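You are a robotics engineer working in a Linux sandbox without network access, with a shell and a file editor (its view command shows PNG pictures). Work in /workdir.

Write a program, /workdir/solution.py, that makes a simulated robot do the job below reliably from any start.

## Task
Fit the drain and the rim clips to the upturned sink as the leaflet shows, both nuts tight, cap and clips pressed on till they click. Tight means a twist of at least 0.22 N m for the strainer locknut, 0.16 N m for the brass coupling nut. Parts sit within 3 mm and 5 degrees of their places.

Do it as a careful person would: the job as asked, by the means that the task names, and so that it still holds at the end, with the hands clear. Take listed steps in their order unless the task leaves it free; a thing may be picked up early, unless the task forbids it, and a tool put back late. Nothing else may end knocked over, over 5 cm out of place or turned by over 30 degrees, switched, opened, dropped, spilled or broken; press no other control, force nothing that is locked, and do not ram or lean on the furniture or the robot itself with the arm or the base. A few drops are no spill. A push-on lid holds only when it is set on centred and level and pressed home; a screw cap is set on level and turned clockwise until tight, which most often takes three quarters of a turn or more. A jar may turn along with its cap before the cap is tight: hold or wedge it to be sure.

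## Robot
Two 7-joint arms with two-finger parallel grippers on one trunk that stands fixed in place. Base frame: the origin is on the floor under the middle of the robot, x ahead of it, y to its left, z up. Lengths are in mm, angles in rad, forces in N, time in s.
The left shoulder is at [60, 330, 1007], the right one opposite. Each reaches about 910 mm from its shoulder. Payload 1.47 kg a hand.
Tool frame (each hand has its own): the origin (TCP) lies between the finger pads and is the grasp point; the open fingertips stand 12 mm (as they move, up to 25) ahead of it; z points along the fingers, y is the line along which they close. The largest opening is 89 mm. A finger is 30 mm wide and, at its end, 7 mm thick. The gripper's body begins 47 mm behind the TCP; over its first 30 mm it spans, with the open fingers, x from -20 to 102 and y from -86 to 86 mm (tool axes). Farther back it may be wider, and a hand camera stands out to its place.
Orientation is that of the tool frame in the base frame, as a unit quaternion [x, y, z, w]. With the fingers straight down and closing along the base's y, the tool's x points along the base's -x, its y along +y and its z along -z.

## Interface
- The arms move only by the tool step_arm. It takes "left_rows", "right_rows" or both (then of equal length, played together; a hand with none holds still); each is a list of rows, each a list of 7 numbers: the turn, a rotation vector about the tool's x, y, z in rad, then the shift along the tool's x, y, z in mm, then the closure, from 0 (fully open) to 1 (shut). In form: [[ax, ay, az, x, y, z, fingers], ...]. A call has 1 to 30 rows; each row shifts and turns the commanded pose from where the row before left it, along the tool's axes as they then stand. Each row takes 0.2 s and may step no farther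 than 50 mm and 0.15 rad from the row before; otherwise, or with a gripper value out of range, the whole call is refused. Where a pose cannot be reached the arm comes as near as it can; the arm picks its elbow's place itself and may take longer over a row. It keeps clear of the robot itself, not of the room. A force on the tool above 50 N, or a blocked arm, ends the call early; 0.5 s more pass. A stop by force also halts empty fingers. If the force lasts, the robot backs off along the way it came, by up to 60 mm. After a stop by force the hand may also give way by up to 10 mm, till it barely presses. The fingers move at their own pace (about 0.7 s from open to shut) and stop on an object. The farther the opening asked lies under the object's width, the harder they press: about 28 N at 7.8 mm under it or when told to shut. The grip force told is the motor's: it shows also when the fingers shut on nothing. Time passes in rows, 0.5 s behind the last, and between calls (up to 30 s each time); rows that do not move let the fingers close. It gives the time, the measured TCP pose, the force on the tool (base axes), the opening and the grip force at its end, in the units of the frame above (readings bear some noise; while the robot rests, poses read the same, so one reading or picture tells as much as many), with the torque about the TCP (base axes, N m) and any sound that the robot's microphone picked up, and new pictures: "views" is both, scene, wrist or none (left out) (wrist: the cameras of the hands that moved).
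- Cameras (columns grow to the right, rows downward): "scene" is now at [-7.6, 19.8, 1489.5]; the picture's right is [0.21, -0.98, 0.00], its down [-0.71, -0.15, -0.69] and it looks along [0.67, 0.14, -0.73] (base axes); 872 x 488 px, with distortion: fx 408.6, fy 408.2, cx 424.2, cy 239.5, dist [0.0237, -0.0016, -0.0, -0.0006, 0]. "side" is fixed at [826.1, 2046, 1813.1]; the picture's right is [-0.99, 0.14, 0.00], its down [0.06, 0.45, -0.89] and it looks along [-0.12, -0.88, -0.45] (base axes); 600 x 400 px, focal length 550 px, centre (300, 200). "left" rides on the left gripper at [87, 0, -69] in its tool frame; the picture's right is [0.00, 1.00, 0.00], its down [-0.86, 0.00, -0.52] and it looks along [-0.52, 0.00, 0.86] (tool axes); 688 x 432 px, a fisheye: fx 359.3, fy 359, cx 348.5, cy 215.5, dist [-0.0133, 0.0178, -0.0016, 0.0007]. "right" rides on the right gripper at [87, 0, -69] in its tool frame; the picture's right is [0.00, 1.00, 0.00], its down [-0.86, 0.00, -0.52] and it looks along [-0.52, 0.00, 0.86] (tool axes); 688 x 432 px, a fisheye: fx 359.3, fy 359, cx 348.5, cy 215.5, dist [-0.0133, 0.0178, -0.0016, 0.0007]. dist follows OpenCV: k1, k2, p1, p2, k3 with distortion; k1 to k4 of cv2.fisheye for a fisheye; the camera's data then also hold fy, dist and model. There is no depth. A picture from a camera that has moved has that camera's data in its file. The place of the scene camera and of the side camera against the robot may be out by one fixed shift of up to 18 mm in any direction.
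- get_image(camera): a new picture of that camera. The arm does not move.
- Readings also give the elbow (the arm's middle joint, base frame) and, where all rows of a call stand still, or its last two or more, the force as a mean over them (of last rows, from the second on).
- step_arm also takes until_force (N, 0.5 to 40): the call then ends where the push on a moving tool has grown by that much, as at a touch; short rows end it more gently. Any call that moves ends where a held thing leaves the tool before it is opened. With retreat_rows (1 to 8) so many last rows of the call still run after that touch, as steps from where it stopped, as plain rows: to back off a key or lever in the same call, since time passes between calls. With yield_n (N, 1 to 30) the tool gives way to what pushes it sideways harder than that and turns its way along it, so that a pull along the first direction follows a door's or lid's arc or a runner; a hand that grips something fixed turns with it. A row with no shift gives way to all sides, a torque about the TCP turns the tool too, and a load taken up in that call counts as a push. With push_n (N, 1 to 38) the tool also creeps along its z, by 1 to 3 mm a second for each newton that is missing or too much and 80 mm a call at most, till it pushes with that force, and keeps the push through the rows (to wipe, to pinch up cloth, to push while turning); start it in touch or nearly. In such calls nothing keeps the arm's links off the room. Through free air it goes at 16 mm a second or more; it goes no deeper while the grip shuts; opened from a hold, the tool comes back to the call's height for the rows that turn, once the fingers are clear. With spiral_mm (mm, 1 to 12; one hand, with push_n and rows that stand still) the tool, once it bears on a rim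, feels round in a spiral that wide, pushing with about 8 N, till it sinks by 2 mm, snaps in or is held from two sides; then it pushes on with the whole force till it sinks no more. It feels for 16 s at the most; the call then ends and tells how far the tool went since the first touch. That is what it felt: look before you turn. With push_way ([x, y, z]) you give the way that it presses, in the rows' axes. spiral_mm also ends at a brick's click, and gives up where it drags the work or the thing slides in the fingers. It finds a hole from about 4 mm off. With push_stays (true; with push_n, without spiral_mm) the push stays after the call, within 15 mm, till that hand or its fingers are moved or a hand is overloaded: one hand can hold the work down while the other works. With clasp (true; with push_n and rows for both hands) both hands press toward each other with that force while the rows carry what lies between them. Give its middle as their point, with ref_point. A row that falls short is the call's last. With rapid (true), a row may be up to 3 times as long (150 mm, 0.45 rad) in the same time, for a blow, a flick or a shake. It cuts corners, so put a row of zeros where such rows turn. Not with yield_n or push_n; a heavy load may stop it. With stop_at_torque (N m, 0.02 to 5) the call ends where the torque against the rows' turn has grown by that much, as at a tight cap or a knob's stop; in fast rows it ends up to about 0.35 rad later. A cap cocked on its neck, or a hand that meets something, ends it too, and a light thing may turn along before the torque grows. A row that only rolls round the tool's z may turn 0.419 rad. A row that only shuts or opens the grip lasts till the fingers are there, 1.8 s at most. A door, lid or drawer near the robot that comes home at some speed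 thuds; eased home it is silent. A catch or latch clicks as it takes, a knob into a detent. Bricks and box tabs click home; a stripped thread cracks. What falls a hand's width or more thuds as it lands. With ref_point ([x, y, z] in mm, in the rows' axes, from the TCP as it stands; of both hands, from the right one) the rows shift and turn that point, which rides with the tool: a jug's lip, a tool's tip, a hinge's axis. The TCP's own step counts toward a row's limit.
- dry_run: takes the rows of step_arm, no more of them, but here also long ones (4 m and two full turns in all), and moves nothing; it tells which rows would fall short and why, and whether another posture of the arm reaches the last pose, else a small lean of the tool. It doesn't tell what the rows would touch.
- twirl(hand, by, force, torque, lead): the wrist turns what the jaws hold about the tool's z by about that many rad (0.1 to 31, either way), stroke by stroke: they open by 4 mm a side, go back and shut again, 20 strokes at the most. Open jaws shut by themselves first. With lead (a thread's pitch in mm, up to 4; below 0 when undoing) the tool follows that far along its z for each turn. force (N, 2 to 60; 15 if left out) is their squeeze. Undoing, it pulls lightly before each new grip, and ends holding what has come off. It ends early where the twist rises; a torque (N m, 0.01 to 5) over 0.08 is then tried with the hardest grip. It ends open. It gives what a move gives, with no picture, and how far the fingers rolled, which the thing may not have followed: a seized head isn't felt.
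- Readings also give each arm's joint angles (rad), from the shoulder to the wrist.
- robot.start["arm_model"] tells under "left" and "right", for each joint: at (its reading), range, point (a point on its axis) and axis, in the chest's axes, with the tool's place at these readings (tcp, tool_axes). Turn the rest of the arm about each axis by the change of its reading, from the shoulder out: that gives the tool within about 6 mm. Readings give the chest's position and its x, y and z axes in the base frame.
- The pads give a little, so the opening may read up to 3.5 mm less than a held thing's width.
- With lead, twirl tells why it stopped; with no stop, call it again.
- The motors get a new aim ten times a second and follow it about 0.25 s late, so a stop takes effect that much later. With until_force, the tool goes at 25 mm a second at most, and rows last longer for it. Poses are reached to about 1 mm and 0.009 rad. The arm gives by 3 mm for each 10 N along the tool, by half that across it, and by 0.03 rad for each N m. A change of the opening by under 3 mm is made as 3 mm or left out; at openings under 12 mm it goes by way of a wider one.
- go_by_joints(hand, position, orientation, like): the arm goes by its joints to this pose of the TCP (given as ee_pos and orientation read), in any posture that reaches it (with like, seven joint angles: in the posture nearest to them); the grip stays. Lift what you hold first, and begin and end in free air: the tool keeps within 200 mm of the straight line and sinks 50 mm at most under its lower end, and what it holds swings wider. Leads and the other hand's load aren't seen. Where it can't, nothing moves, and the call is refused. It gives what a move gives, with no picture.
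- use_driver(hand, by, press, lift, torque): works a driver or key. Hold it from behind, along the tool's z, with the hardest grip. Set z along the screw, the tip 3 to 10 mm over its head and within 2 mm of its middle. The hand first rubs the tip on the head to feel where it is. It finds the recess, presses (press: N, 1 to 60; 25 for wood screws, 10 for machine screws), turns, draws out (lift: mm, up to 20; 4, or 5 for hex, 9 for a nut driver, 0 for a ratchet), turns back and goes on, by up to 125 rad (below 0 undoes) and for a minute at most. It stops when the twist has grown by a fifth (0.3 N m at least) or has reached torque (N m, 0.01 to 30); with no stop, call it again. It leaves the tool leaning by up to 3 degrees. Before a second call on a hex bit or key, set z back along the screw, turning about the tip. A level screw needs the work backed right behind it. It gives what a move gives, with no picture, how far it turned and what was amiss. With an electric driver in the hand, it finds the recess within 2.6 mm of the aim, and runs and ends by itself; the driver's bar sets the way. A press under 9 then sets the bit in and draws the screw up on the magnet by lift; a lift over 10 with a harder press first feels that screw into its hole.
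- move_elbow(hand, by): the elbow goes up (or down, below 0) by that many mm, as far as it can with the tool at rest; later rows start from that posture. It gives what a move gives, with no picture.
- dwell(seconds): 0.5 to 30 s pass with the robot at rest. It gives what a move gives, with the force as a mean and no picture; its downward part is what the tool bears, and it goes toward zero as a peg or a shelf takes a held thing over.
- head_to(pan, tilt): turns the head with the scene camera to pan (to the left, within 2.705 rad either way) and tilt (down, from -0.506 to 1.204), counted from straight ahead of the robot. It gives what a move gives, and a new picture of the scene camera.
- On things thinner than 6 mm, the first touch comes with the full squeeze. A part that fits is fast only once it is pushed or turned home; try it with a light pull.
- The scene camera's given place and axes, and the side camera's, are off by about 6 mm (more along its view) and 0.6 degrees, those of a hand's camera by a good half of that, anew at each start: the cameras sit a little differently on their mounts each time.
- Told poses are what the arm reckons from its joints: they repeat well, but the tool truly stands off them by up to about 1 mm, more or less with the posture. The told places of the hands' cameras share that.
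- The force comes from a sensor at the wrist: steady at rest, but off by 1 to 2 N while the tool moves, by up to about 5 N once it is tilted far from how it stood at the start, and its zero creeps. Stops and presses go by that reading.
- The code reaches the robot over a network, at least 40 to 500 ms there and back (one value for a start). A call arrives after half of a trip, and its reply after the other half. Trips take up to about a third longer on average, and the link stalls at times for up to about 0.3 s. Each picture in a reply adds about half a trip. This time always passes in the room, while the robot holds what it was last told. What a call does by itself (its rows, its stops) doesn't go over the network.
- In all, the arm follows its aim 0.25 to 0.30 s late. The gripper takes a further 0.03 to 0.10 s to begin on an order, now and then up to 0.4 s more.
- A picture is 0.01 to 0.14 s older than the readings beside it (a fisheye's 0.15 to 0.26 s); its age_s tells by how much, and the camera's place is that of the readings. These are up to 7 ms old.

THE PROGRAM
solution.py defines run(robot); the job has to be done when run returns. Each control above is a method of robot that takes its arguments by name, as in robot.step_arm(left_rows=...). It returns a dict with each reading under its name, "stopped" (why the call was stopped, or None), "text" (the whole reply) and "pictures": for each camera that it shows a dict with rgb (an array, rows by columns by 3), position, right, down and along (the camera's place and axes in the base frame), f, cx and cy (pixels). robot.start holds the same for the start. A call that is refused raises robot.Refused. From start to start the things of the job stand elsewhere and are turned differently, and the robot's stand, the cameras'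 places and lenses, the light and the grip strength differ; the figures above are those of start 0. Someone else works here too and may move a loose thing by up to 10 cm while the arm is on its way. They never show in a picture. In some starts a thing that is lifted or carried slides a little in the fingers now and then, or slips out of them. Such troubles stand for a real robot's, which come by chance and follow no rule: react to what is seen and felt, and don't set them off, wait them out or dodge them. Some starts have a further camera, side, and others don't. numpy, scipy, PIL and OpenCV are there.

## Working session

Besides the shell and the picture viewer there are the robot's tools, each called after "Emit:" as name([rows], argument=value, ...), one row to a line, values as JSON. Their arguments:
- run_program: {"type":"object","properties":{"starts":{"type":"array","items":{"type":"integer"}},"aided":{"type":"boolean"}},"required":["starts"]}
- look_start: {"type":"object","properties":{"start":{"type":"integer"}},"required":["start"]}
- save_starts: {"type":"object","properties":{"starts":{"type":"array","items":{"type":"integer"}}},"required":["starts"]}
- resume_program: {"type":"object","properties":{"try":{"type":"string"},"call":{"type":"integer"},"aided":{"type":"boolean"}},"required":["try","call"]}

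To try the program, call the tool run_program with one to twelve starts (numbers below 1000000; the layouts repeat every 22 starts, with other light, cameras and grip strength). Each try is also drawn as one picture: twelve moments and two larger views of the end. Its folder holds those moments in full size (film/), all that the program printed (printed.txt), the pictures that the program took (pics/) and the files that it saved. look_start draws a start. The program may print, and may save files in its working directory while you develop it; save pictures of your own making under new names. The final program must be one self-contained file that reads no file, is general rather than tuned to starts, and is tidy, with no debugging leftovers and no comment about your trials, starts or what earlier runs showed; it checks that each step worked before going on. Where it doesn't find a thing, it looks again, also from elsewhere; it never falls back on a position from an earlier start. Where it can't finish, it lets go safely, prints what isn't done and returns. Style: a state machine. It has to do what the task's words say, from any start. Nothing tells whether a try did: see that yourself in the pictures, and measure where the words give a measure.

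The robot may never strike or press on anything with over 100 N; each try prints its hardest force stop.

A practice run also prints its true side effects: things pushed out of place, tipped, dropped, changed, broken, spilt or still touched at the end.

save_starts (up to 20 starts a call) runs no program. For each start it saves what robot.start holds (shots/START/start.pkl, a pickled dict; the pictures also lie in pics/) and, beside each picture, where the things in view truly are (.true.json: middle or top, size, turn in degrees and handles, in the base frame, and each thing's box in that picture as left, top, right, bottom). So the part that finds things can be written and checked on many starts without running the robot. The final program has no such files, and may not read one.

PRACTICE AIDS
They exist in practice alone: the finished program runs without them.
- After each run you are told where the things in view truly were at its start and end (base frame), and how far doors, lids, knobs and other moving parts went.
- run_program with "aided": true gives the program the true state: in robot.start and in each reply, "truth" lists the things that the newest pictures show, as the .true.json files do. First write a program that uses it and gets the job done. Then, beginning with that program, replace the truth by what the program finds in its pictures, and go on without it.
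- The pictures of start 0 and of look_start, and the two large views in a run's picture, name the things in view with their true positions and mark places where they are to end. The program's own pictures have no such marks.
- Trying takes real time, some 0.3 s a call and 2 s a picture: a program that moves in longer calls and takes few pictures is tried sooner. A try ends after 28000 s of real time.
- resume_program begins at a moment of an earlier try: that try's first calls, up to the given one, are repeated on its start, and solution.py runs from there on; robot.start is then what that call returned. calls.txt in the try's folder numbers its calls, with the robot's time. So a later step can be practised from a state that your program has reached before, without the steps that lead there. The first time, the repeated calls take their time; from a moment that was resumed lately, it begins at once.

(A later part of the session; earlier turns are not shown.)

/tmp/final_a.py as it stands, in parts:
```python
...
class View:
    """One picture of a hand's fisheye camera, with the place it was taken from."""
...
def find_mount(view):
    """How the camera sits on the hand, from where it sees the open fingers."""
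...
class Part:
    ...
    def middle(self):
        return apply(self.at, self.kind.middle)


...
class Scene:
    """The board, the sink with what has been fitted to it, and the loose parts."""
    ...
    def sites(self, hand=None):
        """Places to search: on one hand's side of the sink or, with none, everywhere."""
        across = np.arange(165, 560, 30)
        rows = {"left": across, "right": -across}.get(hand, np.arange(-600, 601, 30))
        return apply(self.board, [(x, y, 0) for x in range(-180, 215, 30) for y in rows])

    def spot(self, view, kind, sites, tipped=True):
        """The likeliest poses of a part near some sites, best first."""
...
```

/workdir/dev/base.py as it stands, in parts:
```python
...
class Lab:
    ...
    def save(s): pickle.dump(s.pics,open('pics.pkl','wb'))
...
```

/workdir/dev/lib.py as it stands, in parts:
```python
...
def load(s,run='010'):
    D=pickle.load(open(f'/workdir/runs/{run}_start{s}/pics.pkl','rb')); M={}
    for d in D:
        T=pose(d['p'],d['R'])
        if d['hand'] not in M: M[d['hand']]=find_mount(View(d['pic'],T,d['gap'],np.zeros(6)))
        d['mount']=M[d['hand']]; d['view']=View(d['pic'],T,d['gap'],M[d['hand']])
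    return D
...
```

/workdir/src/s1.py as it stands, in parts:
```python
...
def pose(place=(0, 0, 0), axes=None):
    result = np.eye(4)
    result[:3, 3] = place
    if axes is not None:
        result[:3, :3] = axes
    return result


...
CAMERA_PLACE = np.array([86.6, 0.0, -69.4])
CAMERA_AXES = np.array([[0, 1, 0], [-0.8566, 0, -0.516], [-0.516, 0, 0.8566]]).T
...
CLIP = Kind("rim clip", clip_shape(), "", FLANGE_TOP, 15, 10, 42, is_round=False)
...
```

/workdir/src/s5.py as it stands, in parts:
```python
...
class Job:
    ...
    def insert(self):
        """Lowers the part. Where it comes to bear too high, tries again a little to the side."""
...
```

Emit:
run_program(starts=[101,102,104,108,109,111,112,113,115,117,118,119])

```text
start 101: the program ran to its end; ended at 1187 s after 498 calls; force stops 0; side effects: none; picture: runs/032_start101/film.png
truly, at the start (base frame, mm): rubber drain gasket middle [590.0, 295.0, 762.0], turned -90.0 degrees; fiber friction ring middle [590.0, 387.0, 761.0], turned -90.0 degrees; flanged tailpiece washer middle [685.0, 387.0, 766.0], turned -90.0 degrees; chrome tailpiece middle [762.0, -241.0, 789.0], turned -33.0 degrees; strainer locknut middle [685.0, 295.0, 766.0], turned -90.0 degrees; brass coupling nut middle [590.0, -227.0, 760.0], turned -90.0 degrees; pipe dust cap middle [590.0, -135.0, 760.0], turned -90.0 degrees; sink rim clip middle [768.0, 356.0, 759.0], turned 157.0 degrees; sink rim clip middle [768.0, 282.0, 759.0], turned -10.0 degrees; sink rim clip middle [659.0, -313.0, 759.0], turned -5.0 degrees; sink rim clip middle [751.0, -137.0, 759.0], turned -47.0 degrees; upturned bar sink middle [710.0, 80.0, 824.0], turned -90.0 degrees
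truly, at the end (base frame, mm): rubber drain gasket middle [710.0, 81.0, 854.0], turned -65.0 degrees; fiber friction ring middle [710.0, 81.0, 857.0], turned -105.0 degrees; chrome tailpiece middle [709.0, 81.0, 935.0], turned -23.0 degrees; strainer locknut middle [709.0, 81.0, 865.0], turned -116.0 degrees; brass coupling nut middle [709.0, 81.0, 895.0], turned -68.0 degrees; pipe dust cap middle [709.0, 81.0, 969.0], turned -72.0 degrees; sink rim clip middle [769.0, 216.0, 776.0], turned 91.0 degrees; sink rim clip middle [649.0, 216.0, 776.0], turned 90.0 degrees; sink rim clip middle [769.0, -54.0, 776.0], turned -90.0 degrees; sink rim clip middle [649.0, -54.0, 776.0], turned -90.0 degrees
rubber gasket fitted
fibre ring fitted
locknut fitted
flanged washer fitted
tailpiece fitted
coupling nut fitted
cap fitted
rim clip, grasp: the fingers did not get hold of it
rim clip fitted
rim clip, approach: it is not where it was seen
rim clip fitted
rim clip fitted
rim clip fitted
All parts are fitted.

start 102: the program ran to its end; ended at 930 s after 456 calls; force stops 0; side effects: none; picture: runs/032_start102/film.png
truly, at the start (base frame, mm): rubber drain gasket middle [590.0, 345.0, 762.0], turned -90.0 degrees; fiber friction ring middle [590.0, 437.0, 761.0], turned -90.0 degrees; flanged tailpiece washer middle [685.0, 437.0, 766.0], turned -90.0 degrees; chrome tailpiece middle [685.0, -85.0, 789.0], turned -90.0 degrees; strainer locknut middle [685.0, 345.0, 766.0], turned -90.0 degrees; brass coupling nut middle [768.0, -78.0, 760.0], turned -62.0 degrees; pipe dust cap middle [590.0, -85.0, 760.0], turned -90.0 degrees; sink rim clip middle [747.0, 508.0, 759.0], turned 106.0 degrees; sink rim clip middle [742.0, 325.0,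 759.0], turned 42.0 degrees; sink rim clip middle [742.0, -231.0, 759.0], turned 18.0 degrees; sink rim clip middle [707.0, -158.0, 759.0], turned -123.0 degrees; upturned bar sink middle [710.0, 130.0, 824.0], turned -90.0 degrees
truly, at the end (base frame, mm): rubber drain gasket middle [710.0, 128.0, 854.0], turned -114.0 degrees; fiber friction ring middle [708.0, 128.0, 857.0], turned -118.0 degrees; flanged tailpiece washer middle [709.0, 129.0, 900.0], turned -122.0 degrees; chrome tailpiece middle [709.0, 129.0, 935.0], turned -85.0 degrees; strainer locknut middle [709.0, 129.0, 865.0], turned -112.0 degrees; brass coupling nut middle [709.0, 129.0, 895.0], turned -40.0 degrees; pipe dust cap middle [709.0, 129.0, 969.0], turned -66.0 degrees; sink rim clip middle [768.0, 264.0, 776.0], turned 89.0 degrees; sink rim clip middle [648.0, 263.0, 776.0], turned 90.0 degrees; sink rim clip middle [649.0, -7.0, 776.0], turned -90.0 degrees; sink rim clip middle [769.0, -6.0, 776.0], turned -90.0 degrees
rubber gasket fitted
fibre ring fitted
locknut fitted
flanged washer fitted
tailpiece fitted
coupling nut fitted
cap fitted
rim clip fitted
rim clip fitted
rim clip fitted
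rim clip fitted
All parts are fitted.

start 104: the program ran to its end; ended at 1268 s after 498 calls; force stops 0; side effects: none; picture: runs/032_start104/film.png
truly, at the start (base frame, mm): rubber drain gasket middle [590.0, 345.0, 762.0], turned -90.0 degrees; fiber friction ring middle [590.0, 437.0, 761.0], turned -90.0 degrees; flanged tailpiece washer middle [685.0, 437.0, 766.0], turned -90.0 degrees; chrome tailpiece middle [751.0, -67.0, 789.0], turned 43.0 degrees; strainer locknut middle [685.0, 345.0, 766.0], turned -90.0 degrees; brass coupling nut middle [590.0, -177.0, 760.0], turned -90.0 degrees; pipe dust cap middle [590.0, -85.0, 760.0], turned -90.0 degrees; sink rim clip middle [780.0, 303.0, 759.0], turned -87.0 degrees; sink rim clip middle [647.0, 495.0, 759.0], turned -172.0 degrees; sink rim clip middle [636.0, -281.0, 759.0], turned -145.0 degrees; sink rim clip middle [729.0, -123.0, 759.0], turned 77.0 degrees
truly, at the end (base frame, mm): rubber drain gasket middle [710.0, 130.0, 854.0], turned -101.0 degrees; fiber friction ring middle [711.0, 130.0, 857.0], turned -115.0 degrees; flanged tailpiece washer middle [710.0, 131.0, 900.0], turned -120.0 degrees; chrome tailpiece middle [710.0, 131.0, 935.0], turned 58.0 degrees; strainer locknut middle [710.0, 130.0, 865.0], turned -135.0 degrees; brass coupling nut middle [710.0, 130.0, 895.0], turned -64.0 degrees; pipe dust cap middle [710.0, 131.0, 969.0], turned -86.0 degrees; sink rim clip middle [649.0, 265.0, 776.0], turned 90.0 degrees; sink rim clip middle [769.0, 266.0, 776.0], turned 92.0 degrees; sink rim clip middle [771.0, -4.0, 776.0], turned -91.0 degrees; sink rim clip middle [651.0, -5.0, 776.0], turned -90.0 degrees
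rubber gasket, press_ring: it does not go down
rubber gasket fitted
fibre ring fitted
locknut fitted
flanged washer fitted
tailpiece fitted
coupling nut fitted
cap fitted
rim clip, press_home: it does not go home
rim clip fitted
rim clip fitted
rim clip fitted
rim clip fitted
All parts are fitted.

start 108: the program ran to its end; ended at 1156 s after 500 calls; force stops 0; side effects: none; picture: runs/032_start108/film.png
truly, at the start (base frame, mm): rubber drain gasket middle [590.0, 345.0, 762.0], turned -90.0 degrees; fiber friction ring middle [590.0, 437.0, 761.0], turned -90.0 degrees; flanged tailpiece washer middle [685.0, 437.0, 766.0], turned -90.0 degrees; chrome tailpiece middle [752.0, -177.0, 789.0], turned 18.0 degrees; strainer locknut middle [685.0, 345.0, 766.0], turned -90.0 degrees; brass coupling nut middle [590.0, -177.0, 760.0], turned -90.0 degrees; pipe dust cap middle [590.0, -85.0, 760.0], turned -90.0 degrees; sink rim clip middle [630.0, 532.0, 759.0], turned -5.0 degrees; sink rim clip middle [735.0, 558.0, 759.0], turned 103.0 degrees; sink rim clip middle [548.0, -316.0, 752.0], turned -90.0 degrees; sink rim clip middle [752.0, -67.0, 759.0], turned 127.0 degrees; upturned bar sink middle [710.0, 130.0, 824.0], turned -90.0 degrees; sink kit board middle [710.0, 130.0, 750.0], turned -90.0 degrees
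truly, at the end (base frame, mm): rubber drain gasket middle [710.0, 130.0, 854.0], turned -113.0 degrees; fiber friction ring middle [709.0, 130.0, 857.0], turned -116.0 degrees; flanged tailpiece washer middle [709.0, 131.0, 900.0], turned -120.0 degrees; chrome tailpiece middle [709.0, 131.0, 935.0], turned 38.0 degrees; strainer locknut middle [709.0, 131.0, 865.0], turned -113.0 degrees; brass coupling nut middle [709.0, 131.0, 895.0], turned -65.0 degrees; pipe dust cap middle [709.0, 131.0, 969.0], turned -60.0 degrees; sink rim clip middle [649.0, 266.0, 776.0], turned 90.0 degrees; sink rim clip middle [769.0, 266.0, 776.0], turned 91.0 degrees; sink rim clip middle [649.0, -4.0, 776.0], turned -90.0 degrees; sink rim clip middle [769.0, -4.0, 776.0], turned -89.0 degrees
rubber gasket, press_ring: it does not go down
rubber gasket fitted
fibre ring fitted
locknut fitted
flanged washer fitted
tailpiece fitted
coupling nut fitted
cap fitted
rim clip fitted
rim clip, approach: it is not where it was seen
rim clip, approach: it is not where it was seen
rim clip fitted
rim clip fitted
rim clip fitted
All parts are fitted.

start 109: the program ran to its end; ended at 1216 s after 619 calls; force stops 0; side effects: none; picture: runs/032_start109/film.png
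truly, at the start (base frame, mm): rubber drain gasket middle [590.0, 345.0, 762.0], turned -90.0 degrees; fiber friction ring middle [590.0, 437.0, 761.0], turned -90.0 degrees; flanged tailpiece washer middle [685.0, 437.0, 766.0], turned -90.0 degrees; chrome tailpiece middle [685.0, -85.0, 789.0], turned -90.0 degrees; strainer locknut middle [685.0, 345.0, 766.0], turned -90.0 degrees; brass coupling nut middle [781.0, -112.0, 760.0], turned -25.0 degrees; pipe dust cap middle [590.0, -85.0, 760.0], turned -90.0 degrees; sink rim clip middle [714.0, 490.0, 759.0], turned -28.0 degrees; sink rim clip middle [730.0, 572.0, 753.0], turned 90.0 degrees; sink rim clip middle [552.0, -254.0, 759.0], turned 149.0 degrees; sink rim clip middle [705.0, -155.0, 759.0], turned -124.0 degrees; upturned bar sink middle [710.0, 130.0, 824.0], turned -90.0 degrees
truly, at the end (base frame, mm): rubber drain gasket middle [710.0, 129.0, 854.0], turned -130.0 degrees; fiber friction ring middle [710.0, 129.0, 857.0], turned -118.0 degrees; flanged tailpiece washer middle [710.0, 130.0, 900.0], turned -121.0 degrees; chrome tailpiece middle [710.0, 130.0, 935.0], turned -86.0 degrees; strainer locknut middle [710.0, 129.0, 865.0], turned -121.0 degrees; brass coupling nut middle [710.0, 129.0, 895.0], turned 1.0 degrees; pipe dust cap middle [710.0, 130.0, 969.0], turned -82.0 degrees; sink rim clip middle [770.0, 264.0, 776.0], turned 90.0 degrees; sink rim clip middle [650.0, 265.0, 776.0], turned 89.0 degrees; sink rim clip middle [649.0, -5.0, 776.0], turned -90.0 degrees; sink rim clip middle [769.0, -6.0, 776.0], turned -90.0 degrees
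rubber gasket, press_ring: it does not go down
rubber gasket, press_ring: it does not go down
rubber gasket, press_ring: it does not go down
rubber gasket, press_ring: it does not go down
rubber gasket, press_ring: it does not go down
rubber gasket fitted
fibre ring fitted
locknut fitted
flanged washer fitted
tailpiece fitted
coupling nut fitted
cap fitted
rim clip, approach: it is not where it was seen
rim clip fitted
rim clip, align: the hand cannot get to its place
rim clip, approach: it is not where it was seen
rim clip fitted
rim clip fitted
rim clip fitted
All parts are fitted.

start 111: the program ran to its end; ended at 1205 s after 579 calls; force stops 0; side effects: none; picture: runs/032_start111/film.png
truly, at the start (base frame, mm): rubber drain gasket middle [590.0, 345.0, 762.0], turned -90.0 degrees; fiber friction ring middle [590.0, 437.0, 761.0], turned -90.0 degrees; flanged tailpiece washer middle [685.0, 437.0, 766.0], turned -90.0 degrees; chrome tailpiece middle [685.0, -85.0, 789.0], turned -90.0 degrees; strainer locknut middle [685.0, 345.0, 766.0], turned -90.0 degrees; brass coupling nut middle [590.0, -177.0, 760.0], turned -90.0 degrees; pipe dust cap middle [590.0, -85.0, 760.0], turned -90.0 degrees; sink rim clip middle [686.0, 512.0, 759.0], turned 148.0 degrees; sink rim clip middle [669.0, 540.0, 759.0], turned -41.0 degrees; sink rim clip middle [763.0, -219.0, 759.0], turned -35.0 degrees; sink rim clip middle [762.0, -116.0, 759.0], turned -154.0 degrees
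truly, at the end (base frame, mm): rubber drain gasket middle [709.0, 131.0, 854.0], turned -102.0 degrees; fiber friction ring middle [709.0, 130.0, 857.0], turned -120.0 degrees; flanged tailpiece washer middle [709.0, 131.0, 900.0], turned -121.0 degrees; chrome tailpiece middle [709.0, 131.0, 935.0], turned -73.0 degrees; strainer locknut middle [709.0, 131.0, 865.0], turned -123.0 degrees; brass coupling nut middle [709.0, 131.0, 895.0], turned -81.0 degrees; pipe dust cap middle [709.0, 131.0, 969.0], turned -61.0 degrees; sink rim clip middle [769.0, 266.0, 776.0], turned 88.0 degrees; sink rim clip middle [649.0, 266.0, 776.0], turned -90.0 degrees; sink rim clip middle [768.0, -4.0, 776.0], turned -90.0 degrees; sink rim clip middle [648.0, -4.0, 776.0], turned -91.0 degrees
rubber gasket fitted
fibre ring fitted
locknut fitted
flanged washer fitted
tailpiece fitted
coupling nut fitted
cap fitted
rim clip, approach: it is not where it was seen
rim clip fitted
rim clip, approach: it is not where it was seen
rim clip fitted
rim clip fitted
rim clip, insert: it does not go on
rim clip, press_home: it does not go home
rim clip fitted
All parts are fitted.

start 112: the program ran to its end; ended at 1029 s after 486 calls; force stops 0; side effects: none; picture: runs/032_start112/film.png
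truly, at the start (base frame, mm): rubber drain gasket middle [590.0, 345.0, 762.0], turned -90.0 degrees; fiber friction ring middle [590.0, 437.0, 761.0], turned -90.0 degrees; flanged tailpiece washer middle [685.0, 437.0, 766.0], turned -90.0 degrees; chrome tailpiece middle [770.0, -162.0, 789.0], turned -123.0 degrees; strainer locknut middle [685.0, 345.0, 766.0], turned -90.0 degrees; brass coupling nut middle [590.0, -177.0, 760.0], turned -90.0 degrees; pipe dust cap middle [590.0, -85.0, 760.0], turned -90.0 degrees; sink rim clip middle [762.0, 380.0, 759.0], turned 12.0 degrees; sink rim clip middle [750.0, 426.0, 759.0], turned -44.0 degrees; sink rim clip middle [677.0, -278.0, 759.0], turned -16.0 degrees; sink rim clip middle [703.0, -178.0, 759.0], turned 124.0 degrees; upturned bar sink middle [710.0, 130.0, 824.0], turned -90.0 degrees
truly, at the end (base frame, mm): rubber drain gasket middle [709.0, 128.0, 854.0], turned -115.0 degrees; fiber friction ring middle [710.0, 129.0, 857.0], turned -121.0 degrees; flanged tailpiece washer middle [710.0, 129.0, 900.0], turned -118.0 degrees; chrome tailpiece middle [710.0, 129.0, 935.0], turned -97.0 degrees; strainer locknut middle [709.0, 129.0, 865.0], turned -110.0 degrees; brass coupling nut middle [709.0, 129.0, 895.0], turned -79.0 degrees; pipe dust cap middle [710.0, 129.0, 969.0], turned -74.0 degrees; sink rim clip middle [770.0, 264.0, 776.0], turned 90.0 degrees; sink rim clip middle [650.0, 264.0, 776.0], turned 90.0 degrees; sink rim clip middle [649.0, -6.0, 776.0], turned -90.0 degrees; sink rim clip middle [769.0, -6.0, 776.0], turned -91.0 degrees
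rubber gasket fitted
fibre ring fitted
locknut fitted
flanged washer fitted
tailpiece, approach: it is not where it was seen
tailpiece fitted
coupling nut, inspect: it is not home
coupling nut fitted
cap fitted
rim clip fitted
rim clip fitted
rim clip fitted
rim clip fitted
All parts are fitted.

start 113: the program ran to its end; ended at 1025 s after 506 calls; force stops 0; side effects: none; picture: runs/032_start113/film.png
truly, at the start (base frame, mm): rubber drain gasket middle [590.0, 295.0, 762.0], turned -90.0 degrees; fiber friction ring middle [590.0, 387.0, 761.0], turned -90.0 degrees; flanged tailpiece washer middle [685.0, 387.0, 766.0], turned -90.0 degrees; chrome tailpiece middle [685.0, -135.0, 789.0], turned -90.0 degrees; strainer locknut middle [685.0, 295.0, 766.0], turned -90.0 degrees; brass coupling nut middle [590.0, -227.0, 760.0], turned -90.0 degrees; pipe dust cap middle [769.0, -114.0, 760.0], turned -95.0 degrees; sink rim clip middle [737.0, 474.0, 759.0], turned 35.0 degrees; sink rim clip middle [555.0, 504.0, 759.0], turned 132.0 degrees; sink rim clip middle [762.0, -289.0, 759.0], turned 80.0 degrees; sink rim clip middle [756.0, -177.0, 759.0], turned 154.0 degrees
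truly, at the end (base frame, mm): rubber drain gasket middle [710.0, 81.0, 854.0], turned -70.0 degrees; fiber friction ring middle [709.0, 81.0, 857.0], turned -128.0 degrees; chrome tailpiece middle [709.0, 81.0, 935.0], turned -75.0 degrees; strainer locknut middle [708.0, 81.0, 865.0], turned -148.0 degrees; brass coupling nut middle [708.0, 81.0, 895.0], turned -66.0 degrees; pipe dust cap middle [709.0, 81.0, 969.0], turned -80.0 degrees; sink rim clip middle [768.0, 216.0, 776.0], turned 89.0 degrees; sink rim clip middle [648.0, 216.0, 776.0], turned 91.0 degrees; sink rim clip middle [649.0, -54.0, 776.0], turned -90.0 degrees; sink rim clip middle [769.0, -54.0, 776.0], turned -90.0 degrees
rubber gasket fitted
fibre ring fitted
locknut fitted
flanged washer fitted
tailpiece fitted
coupling nut fitted
cap fitted
rim clip fitted
rim clip fitted
rim clip fitted
rim clip fitted
All parts are fitted.

start 115: the program ran to its end; ended at 999 s after 443 calls; force stops 0; side effects: none; picture: runs/032_start115/film.png
truly, at the start (base frame, mm): rubber drain gasket middle [590.0, 395.0, 762.0], turned -90.0 degrees; fiber friction ring middle [590.0, 487.0, 761.0], turned -90.0 degrees; flanged tailpiece washer middle [685.0, 487.0, 766.0], turned -90.0 degrees; chrome tailpiece middle [736.0, -38.0, 789.0], turned 36.0 degrees; strainer locknut middle [685.0, 395.0, 766.0], turned -90.0 degrees; brass coupling nut middle [590.0, -127.0, 760.0], turned -90.0 degrees; pipe dust cap middle [590.0, -35.0, 760.0], turned -90.0 degrees; sink rim clip middle [745.0, 505.0, 759.0], turned 23.0 degrees; sink rim clip middle [630.0, 588.0, 759.0], turned 7.0 degrees; sink rim clip middle [627.0, -240.0, 759.0], turned -170.0 degrees; sink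 rim clip middle [753.0, -93.0, 759.0], turned 128.0 degrees
truly, at the end (base frame, mm): rubber drain gasket middle [711.0, 181.0, 854.0], turned -108.0 degrees; fiber friction ring middle [711.0, 180.0, 857.0], turned -117.0 degrees; flanged tailpiece washer middle [710.0, 181.0, 900.0], turned -120.0 degrees; chrome tailpiece middle [710.0, 181.0, 935.0], turned 48.0 degrees; strainer locknut middle [710.0, 181.0, 865.0], turned -110.0 degrees; brass coupling nut middle [710.0, 181.0, 895.0], turned -72.0 degrees; pipe dust cap middle [710.0, 181.0, 969.0], turned -83.0 degrees; sink rim clip middle [771.0, 315.0, 776.0], turned 90.0 degrees; sink rim clip middle [651.0, 316.0, 776.0], turned 89.0 degrees; sink rim clip middle [649.0, 46.0, 776.0], turned -91.0 degrees; sink rim clip middle [769.0, 45.0, 776.0], turned -90.0 degrees
rubber gasket fitted
fibre ring fitted
locknut fitted
flanged washer fitted
tailpiece fitted
coupling nut fitted
cap fitted
rim clip fitted
rim clip fitted
rim clip fitted
rim clip fitted
All parts are fitted.

start 117: the program ran to its end; ended at 1042 s after 516 calls; force stops 0; side effects: none; picture: runs/032_start117/film.png
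truly, at the start (base frame, mm): rubber drain gasket middle [590.0, 345.0, 762.0], turned -90.0 degrees; fiber friction ring middle [590.0, 437.0, 761.0], turned -90.0 degrees; flanged tailpiece washer middle [685.0, 437.0, 766.0], turned -90.0 degrees; chrome tailpiece middle [761.0, -115.0, 789.0], turned 142.0 degrees; strainer locknut middle [685.0, 345.0, 766.0], turned -90.0 degrees; brass coupling nut middle [590.0, -177.0, 760.0], turned -90.0 degrees; pipe dust cap middle [590.0, -85.0, 760.0], turned -90.0 degrees; sink rim clip middle [732.0, 426.0, 759.0], turned -159.0 degrees; sink rim clip middle [698.0, 561.0, 759.0], turned 101.0 degrees; sink rim clip middle [751.0, -214.0, 759.0], turned 168.0 degrees; sink rim clip middle [685.0, -177.0, 773.0], turned -90.0 degrees; upturned bar sink middle [710.0, 130.0, 824.0], turned -90.0 degrees
truly, at the end (base frame, mm): rubber drain gasket middle [709.0, 129.0, 854.0], turned -110.0 degrees; fiber friction ring middle [708.0, 129.0, 857.0], turned -125.0 degrees; flanged tailpiece washer middle [709.0, 129.0, 900.0], turned -113.0 degrees; chrome tailpiece middle [709.0, 129.0, 935.0], turned 164.0 degrees; strainer locknut middle [709.0, 129.0, 865.0], turned -118.0 degrees; brass coupling nut middle [709.0, 129.0, 895.0], turned -57.0 degrees; pipe dust cap middle [709.0, 129.0, 969.0], turned -60.0 degrees; sink rim clip middle [648.0, 263.0, 776.0], turned 91.0 degrees; sink rim clip middle [768.0, 264.0, 776.0], turned 89.0 degrees; sink rim clip middle [650.0, -7.0, 776.0], turned -90.0 degrees; sink rim clip middle [770.0, -6.0, 776.0], turned -90.0 degrees
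rubber gasket fitted
fibre ring fitted
locknut fitted
flanged washer fitted
tailpiece fitted
coupling nut, wind_nut: it is not tight yet
coupling nut fitted
cap fitted
rim clip fitted
rim clip fitted
rim clip fitted
rim clip fitted
All parts are fitted.

start 118: the program ran to its end; ended at 1226 s after 533 calls; force stops 0; side effects: none; picture: runs/032_start118/film.png
truly, at the start (base frame, mm): rubber drain gasket middle [590.0, 295.0, 762.0], turned -90.0 degrees; fiber friction ring middle [590.0, 387.0, 761.0], turned -90.0 degrees; flanged tailpiece washer middle [685.0, 387.0, 766.0], turned -90.0 degrees; chrome tailpiece middle [738.0, -175.0, 789.0], turned -33.0 degrees; strainer locknut middle [685.0, 295.0, 766.0], turned -90.0 degrees; brass coupling nut middle [590.0, -227.0, 760.0], turned -90.0 degrees; pipe dust cap middle [590.0, -135.0, 760.0], turned -90.0 degrees; sink rim clip middle [646.0, 460.0, 759.0], turned -51.0 degrees; sink rim clip middle [704.0, 451.0, 759.0], turned -147.0 degrees; sink rim clip middle [561.0, -337.0, 759.0], turned -4.0 degrees; sink rim clip middle [735.0, -100.0, 759.0], turned 138.0 degrees; upturned bar sink middle [710.0, 80.0, 824.0], turned -90.0 degrees; sink kit board middle [710.0, 80.0, 750.0], turned -90.0 degrees
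truly, at the end (base frame, mm): rubber drain gasket middle [709.0, 81.0, 854.0], turned -72.0 degrees; fiber friction ring middle [709.0, 81.0, 857.0], turned -118.0 degrees; chrome tailpiece middle [709.0, 81.0, 935.0], turned -15.0 degrees; strainer locknut middle [709.0, 81.0, 865.0], turned -128.0 degrees; brass coupling nut middle [709.0, 81.0, 895.0], turned -65.0 degrees; pipe dust cap middle [709.0, 81.0, 969.0], turned -61.0 degrees; sink rim clip middle [769.0, 216.0, 776.0], turned 90.0 degrees; sink rim clip middle [649.0, 216.0, 776.0], turned 90.0 degrees; sink rim clip middle [648.0, -54.0, 776.0], turned -90.0 degrees; sink rim clip middle [768.0, -54.0, 776.0], turned -90.0 degrees
rubber gasket fitted
fibre ring fitted
locknut fitted
flanged washer fitted
tailpiece fitted
coupling nut fitted
cap fitted
rim clip, approach: it is not where it was seen
rim clip, approach: it is not where it was seen
rim clip fitted
rim clip, approach: it is not where it was seen
rim clip, approach: it is not where it was seen
rim clip, approach: it is not where it was seen
rim clip, approach: it is not where it was seen
rim clip, approach: it is not where it was seen
rim clip fitted
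rim clip fitted
rim clip fitted
All parts are fitted.

start 119: the program ran to its end; ended at 1133 s after 578 calls; force stops 0; side effects: none; picture: runs/032_start119/film.png
truly, at the start (base frame, mm): rubber drain gasket middle [590.0, 295.0, 762.0], turned -90.0 degrees; fiber friction ring middle [590.0, 387.0, 761.0], turned -90.0 degrees; flanged tailpiece washer middle [685.0, 387.0, 766.0], turned -90.0 degrees; chrome tailpiece middle [739.0, -176.0, 789.0], turned -30.0 degrees; strainer locknut middle [685.0, 295.0, 766.0], turned -90.0 degrees; brass coupling nut middle [590.0, -227.0, 760.0], turned -90.0 degrees; pipe dust cap middle [590.0, -135.0, 760.0], turned -90.0 degrees; sink rim clip middle [786.0, 385.0, 759.0], turned -11.0 degrees; sink rim clip middle [757.0, 253.0, 759.0], turned -43.0 degrees; sink rim clip middle [633.0, -300.0, 759.0], turned -88.0 degrees; sink rim clip middle [685.0, -227.0, 773.0], turned -90.0 degrees
truly, at the end (base frame, mm): rubber drain gasket middle [710.0, 82.0, 854.0], turned -61.0 degrees; fiber friction ring middle [709.0, 83.0, 857.0], turned -125.0 degrees; flanged tailpiece washer middle [710.0, 82.0, 900.0], turned -115.0 degrees; chrome tailpiece middle [710.0, 82.0, 935.0], turned -19.0 degrees; strainer locknut middle [709.0, 82.0, 865.0], turned -156.0 degrees; brass coupling nut middle [709.0, 82.0, 895.0], turned -86.0 degrees; pipe dust cap middle [710.0, 82.0, 969.0], turned -68.0 degrees; sink rim clip middle [770.0, 217.0, 776.0], turned 90.0 degrees; sink rim clip middle [650.0, 217.0, 776.0], turned 89.0 degrees; sink rim clip middle [649.0, -53.0, 776.0], turned -90.0 degrees; sink rim clip middle [769.0, -53.0, 776.0], turned -91.0 degrees
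rubber gasket fitted
fibre ring fitted
locknut fitted
flanged washer fitted
tailpiece fitted
coupling nut fitted
cap fitted
rim clip, press_home: it does not go home
rim clip, press_home: it does not go home
rim clip, inspect: it sits askew
rim clip, approach: the hand cannot get to its place
rim clip fitted
rim clip fitted
rim clip fitted
rim clip fitted
All parts are fitted.
```

```bash
cd /workdir; cmp solution.py /tmp/final_a.py && echo same; ls runs/032_start101 runs/032_start101/film; ls runs/032_start101/pics | wc -l; head -12 runs/032_start101/calls.txt | cut -c1-260; grep -n -i -E "twirl|torque" runs/032_start101/calls.txt | cut -c1-330 | head -30
```

```text
same
runs/032_start101:
calls.txt
film
film.png
pics
printed.txt
solution.py

runs/032_start101/film:
00_0s.png
01_50s.png
02_73s.png
03_105s.png
04_152s.png
05_302s.png
06_379s.png
07_527s.png
08_726s.png
09_944s.png
10_1048s.png
11_1187s.png
134
1 3.8 s go_by_joints
2 8.4 s go_by_joints
3 9.5 s step_arm
4 14.3 s step_arm
5 15.4 s step_arm
6 32.3 s step_arm
7 33.5 s step_arm
8 35.9 s step_arm
9 37.0 s step_arm
10 38.1 s step_arm
11 41.7 s step_arm
12 43.0 s step_arm
95:95 257.2 s twirl
96:96 302.3 s twirl
```

View /workdir/runs/032_start101/film.png

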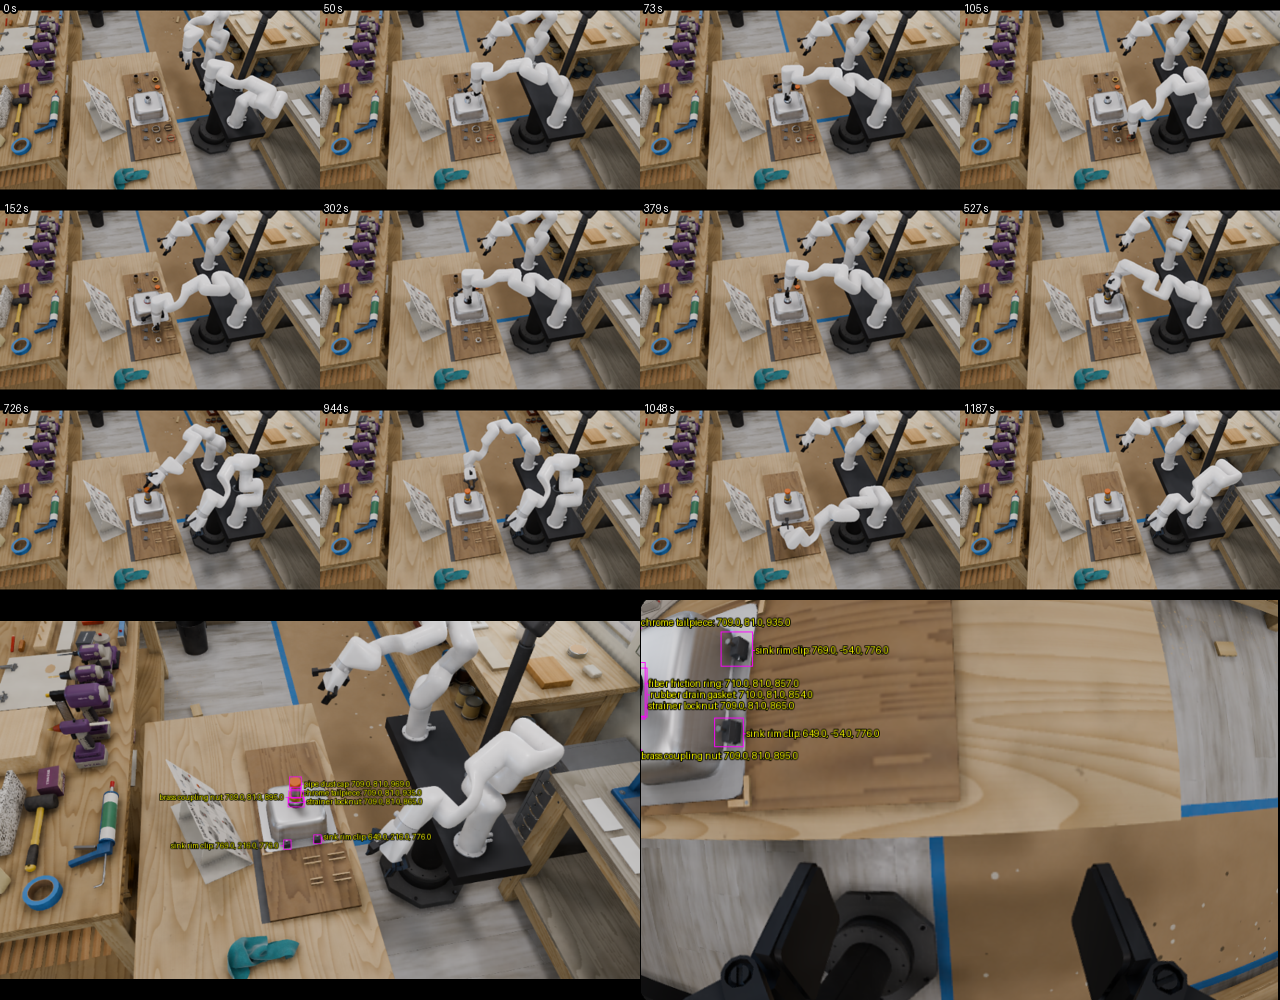

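```bash
cd /workdir; python3 - <<'EOF'
from PIL import Image, ImageDraw
import glob
S=(101,102,104,108,109,111,112,113,115,117,118,119)
W=Image.new('RGB',(4*400,3*380))
for k,s in enumerate(S):
    im=Image.open(f'runs/032_start{s}/film.png').convert('RGB'); 
    f=sorted(glob.glob(f'runs/032_start{s}/film/*.png'))[-1]; a=Image.open(f).convert('RGB'); w,h=a.size
    a=a.crop((int(w*.25),int(h*.08),int(w*.72),int(h*.88))).resize((400,380),Image.LANCZOS); ImageDraw.Draw(a).text((4,4),str(s),fill='yellow')
    W.paste(a,(k%4*400,k//4*380))
W.save('/tmp/ends.png'); print(w,h)
P=sorted(glob.glob('runs/032_start118/pics/*.png')); print(len(P),[p.split('/')[-1] for p in P[-42:]])
P=P[-38:-8]
W=Image.new('RGB',(6*275,5*173))
for k,p in enumerate(P):
    a=Image.open(p).convert('RGB').rotate(180).resize((275,173)); ImageDraw.Draw(a).text((4,4),p.split('/')[-1],fill='yellow'); W.paste(a,(k%6*275,k//6*173))
W.save('/tmp/a.png')
EOF
cat runs/032_start118/pics/$(ls runs/032_start118/pics | grep json | tail -1)
```

```text
640 400
82 ['324_right.png', '326_right.png', '341_right.png', '347_right.png', '352_right.png', '354_right.png', '366_right.png', '372_right.png', '374_right.png', '384_right.png', '403_right.png', '405_right.png', '410_right.png', '414_right.png', '417_right.png', '419_right.png', '423_right.png', '427_right.png', '430_right.png', '432_right.png', '444_right.png', '448_right.png', '450_right.png', '456_right.png', '460_right.png', '463_right.png', '475_right.png', '483_right.png', '485_right.png', '494_right.png', '512_right.png', '515_left.png', '519_left.png', '528_left.png', '530_left.png', '539_left.png', '551_left.png', '553_left.png', '559_left.png', '561_left.png', '571_left.png', '582_left.png']
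{"position": [649.4, 282.0, 939.5], "right": [-1.0, -0.0014, -0.0025], "down": [-0.0, 0.878, -0.4787], "along": [0.0029, -0.4787, -0.878], "f": 359.3, "cx": 348.5, "cy": 215.5, "fy": 359.0, "dist": [-0.0133, 0.0178, -0.0016, 0.0007], "model": "fisheye", "age_s": 0.233}
```

View /tmp/ends.png

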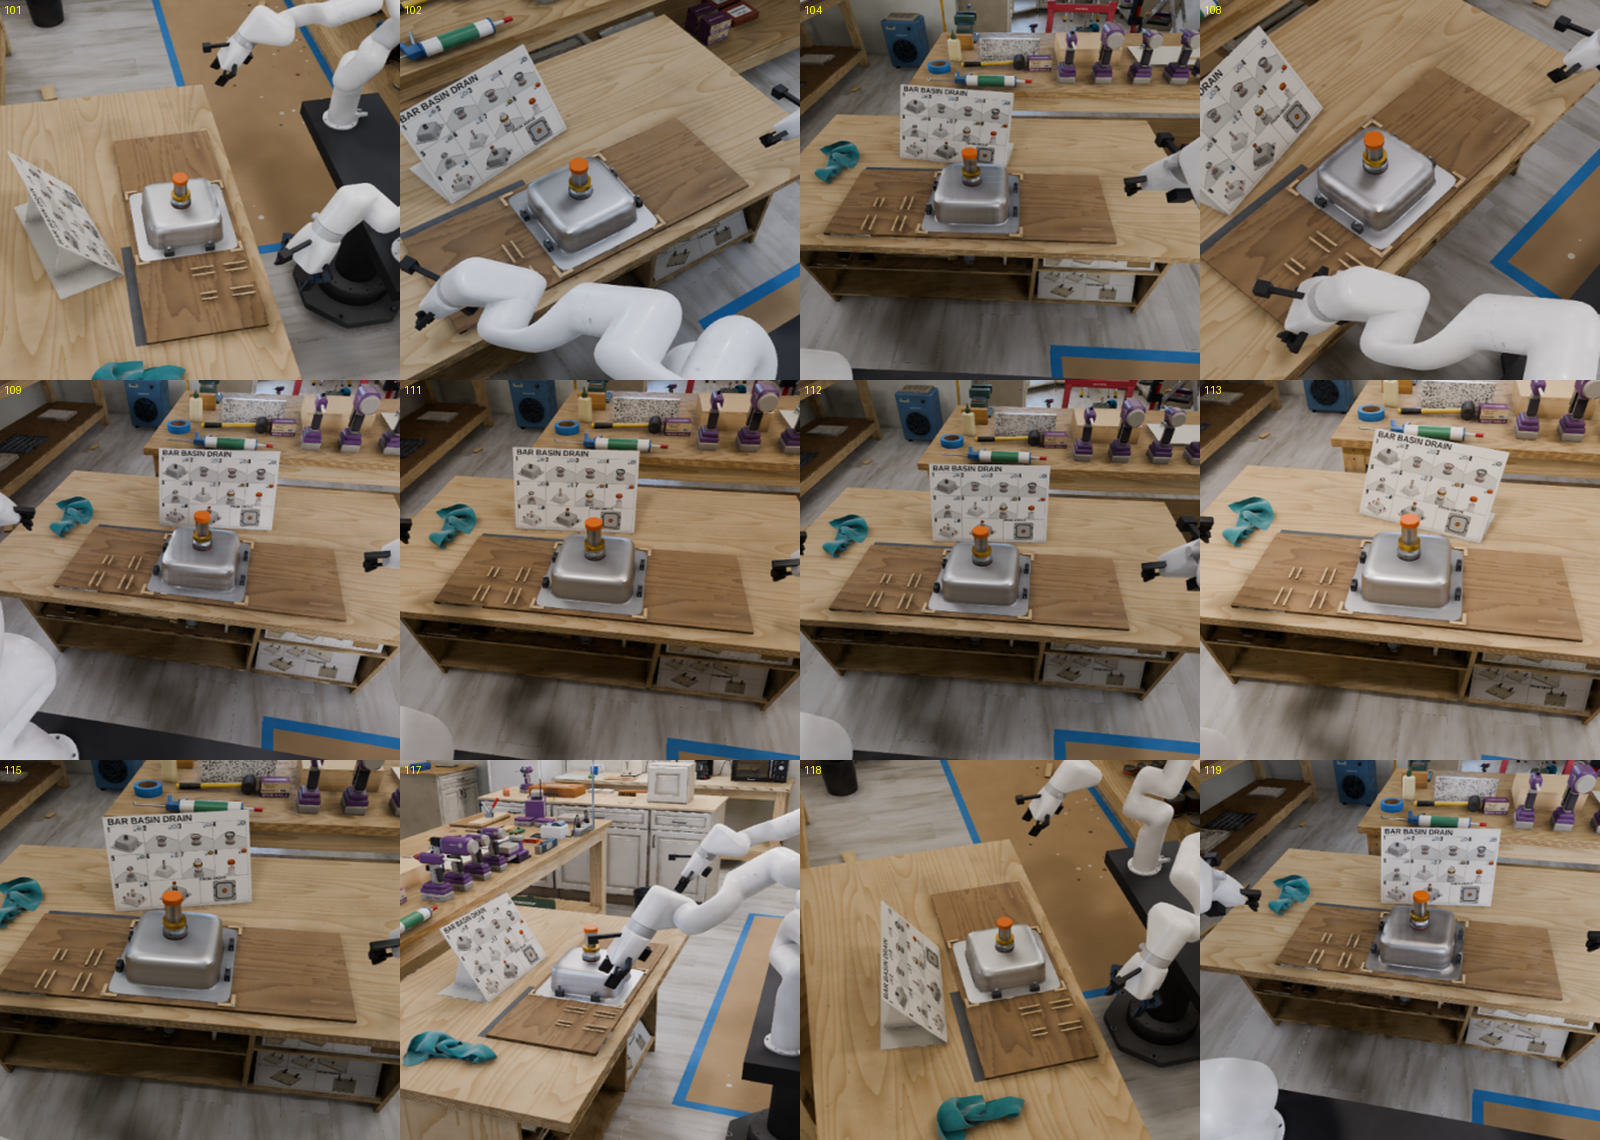

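View /tmp/a.png

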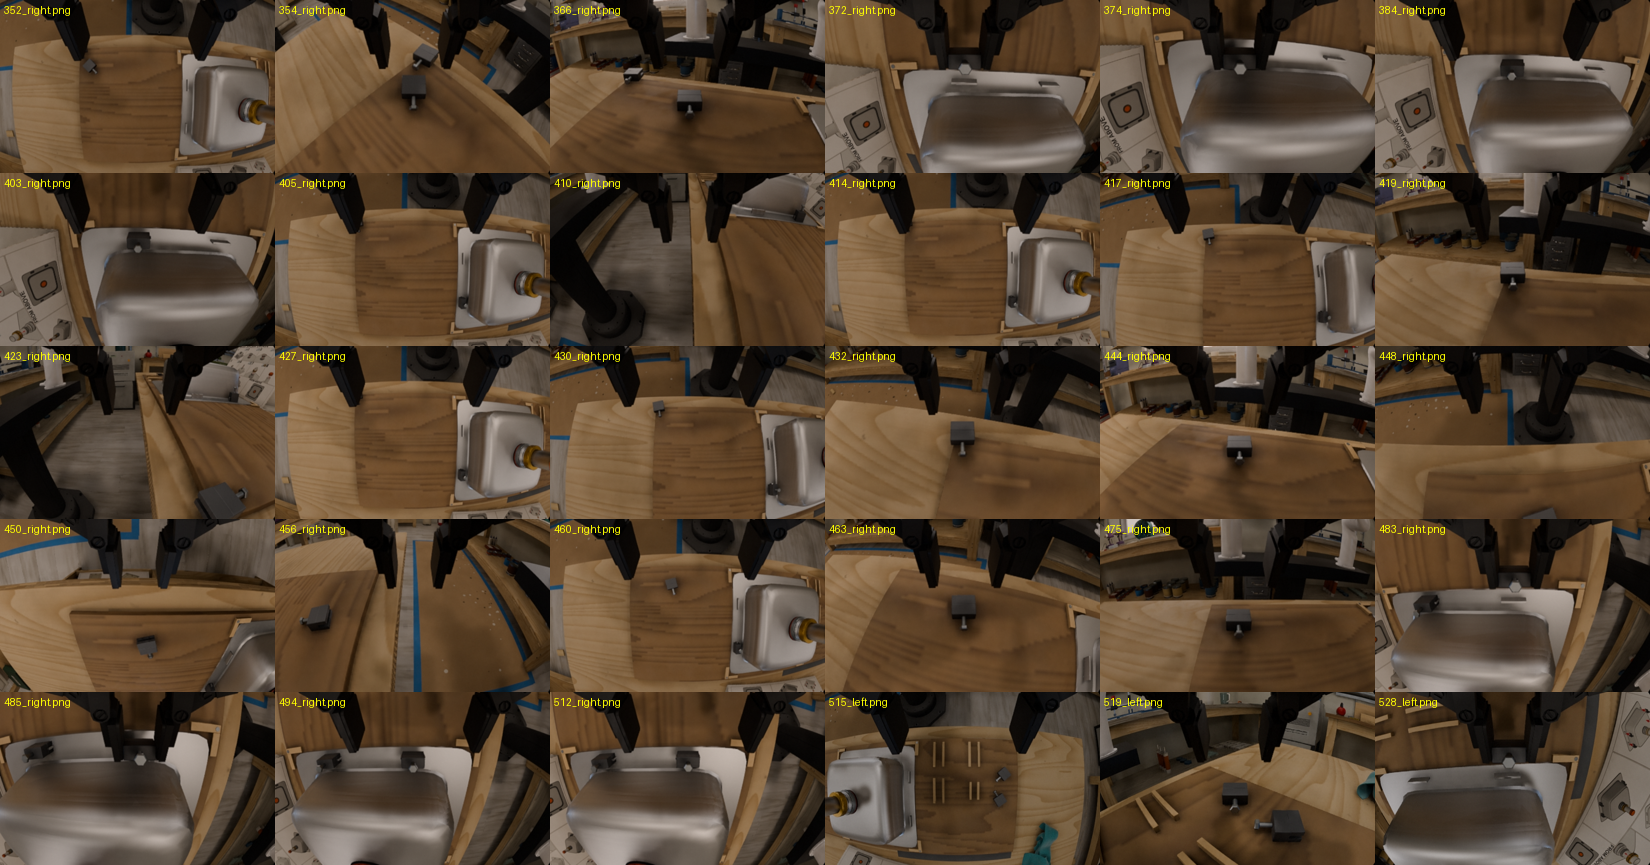

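```bash
cd /workdir; cat > /tmp/v7.py <<'EOF'
import sys,json; sys.path.insert(0,'/workdir/dev')
from lib import *
def view_of(p,mount):
    j=json.load(open(p[:-4]+'.json')); R=np.array([j['right'],j['down'],j['along']]).T@CAMERA_AXES.T
    u,_,vt=np.linalg.svd(R); R=u@vt
    j['rgb']=np.array(Image.open(p).convert('RGB'))
    return View(j,pose(np.array(j['position'])-R@CAMERA_PLACE,R),88.8,mount)
P=sorted(glob.glob('/workdir/runs/032_start118/pics/*_right.png')); P=[p for p in P if '000_' not in p]
mount=find_mount(view_of(P[0],np.zeros(6)))
for n in eval(sys.argv[1]):
    v=view_of('/workdir/runs/032_start118/pics/%d_right.png'%n,mount); S=Scene(pose([710,80,752]))
    print(n,[(p.middle.round(0).tolist(),round(p.score,2)) for p in S.spot(v,CLIP,S.sites('right'),False)[:4] if p.score>0.3],flush=True)
EOF
(python3 /tmp/v7.py "[405,417]" & python3 /tmp/v7.py "[427,430]"; wait)
python3 - <<'EOF'
from PIL import Image, ImageDraw
import glob
P=sorted(glob.glob('/workdir/runs/032_start109/pics/*_left.png'))[4:16]
W=Image.new('RGB',(6*260,2*260))
for k,p in enumerate(P):
    a=Image.open(p).convert('RGB').rotate(180).crop((214,20,474,280)); ImageDraw.Draw(a).text((4,4),p.split('/')[-1],fill='yellow'); W.paste(a,(k%6*260,k//6*260))
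W.save('/tmp/a.png')
EOF
```

```text
427 [([765.0, -58.0, 777.0], 0.46), ([509.0, -182.0, 754.0], 0.35)]
405 [([766.0, -56.0, 778.0], 0.54), ([495.0, -197.0, 754.0], 0.39), ([509.0, -182.0, 754.0], 0.31)]
430 [([768.0, -56.0, 777.0], 0.73), ([554.0, -340.0, 758.0], 0.69), ([491.0, -254.0, 747.0], 0.44)]
417 [([554.0, -339.0, 758.0], 0.72), ([768.0, -58.0, 779.0], 0.55), ([492.0, -253.0, 747.0], 0.43)]
```

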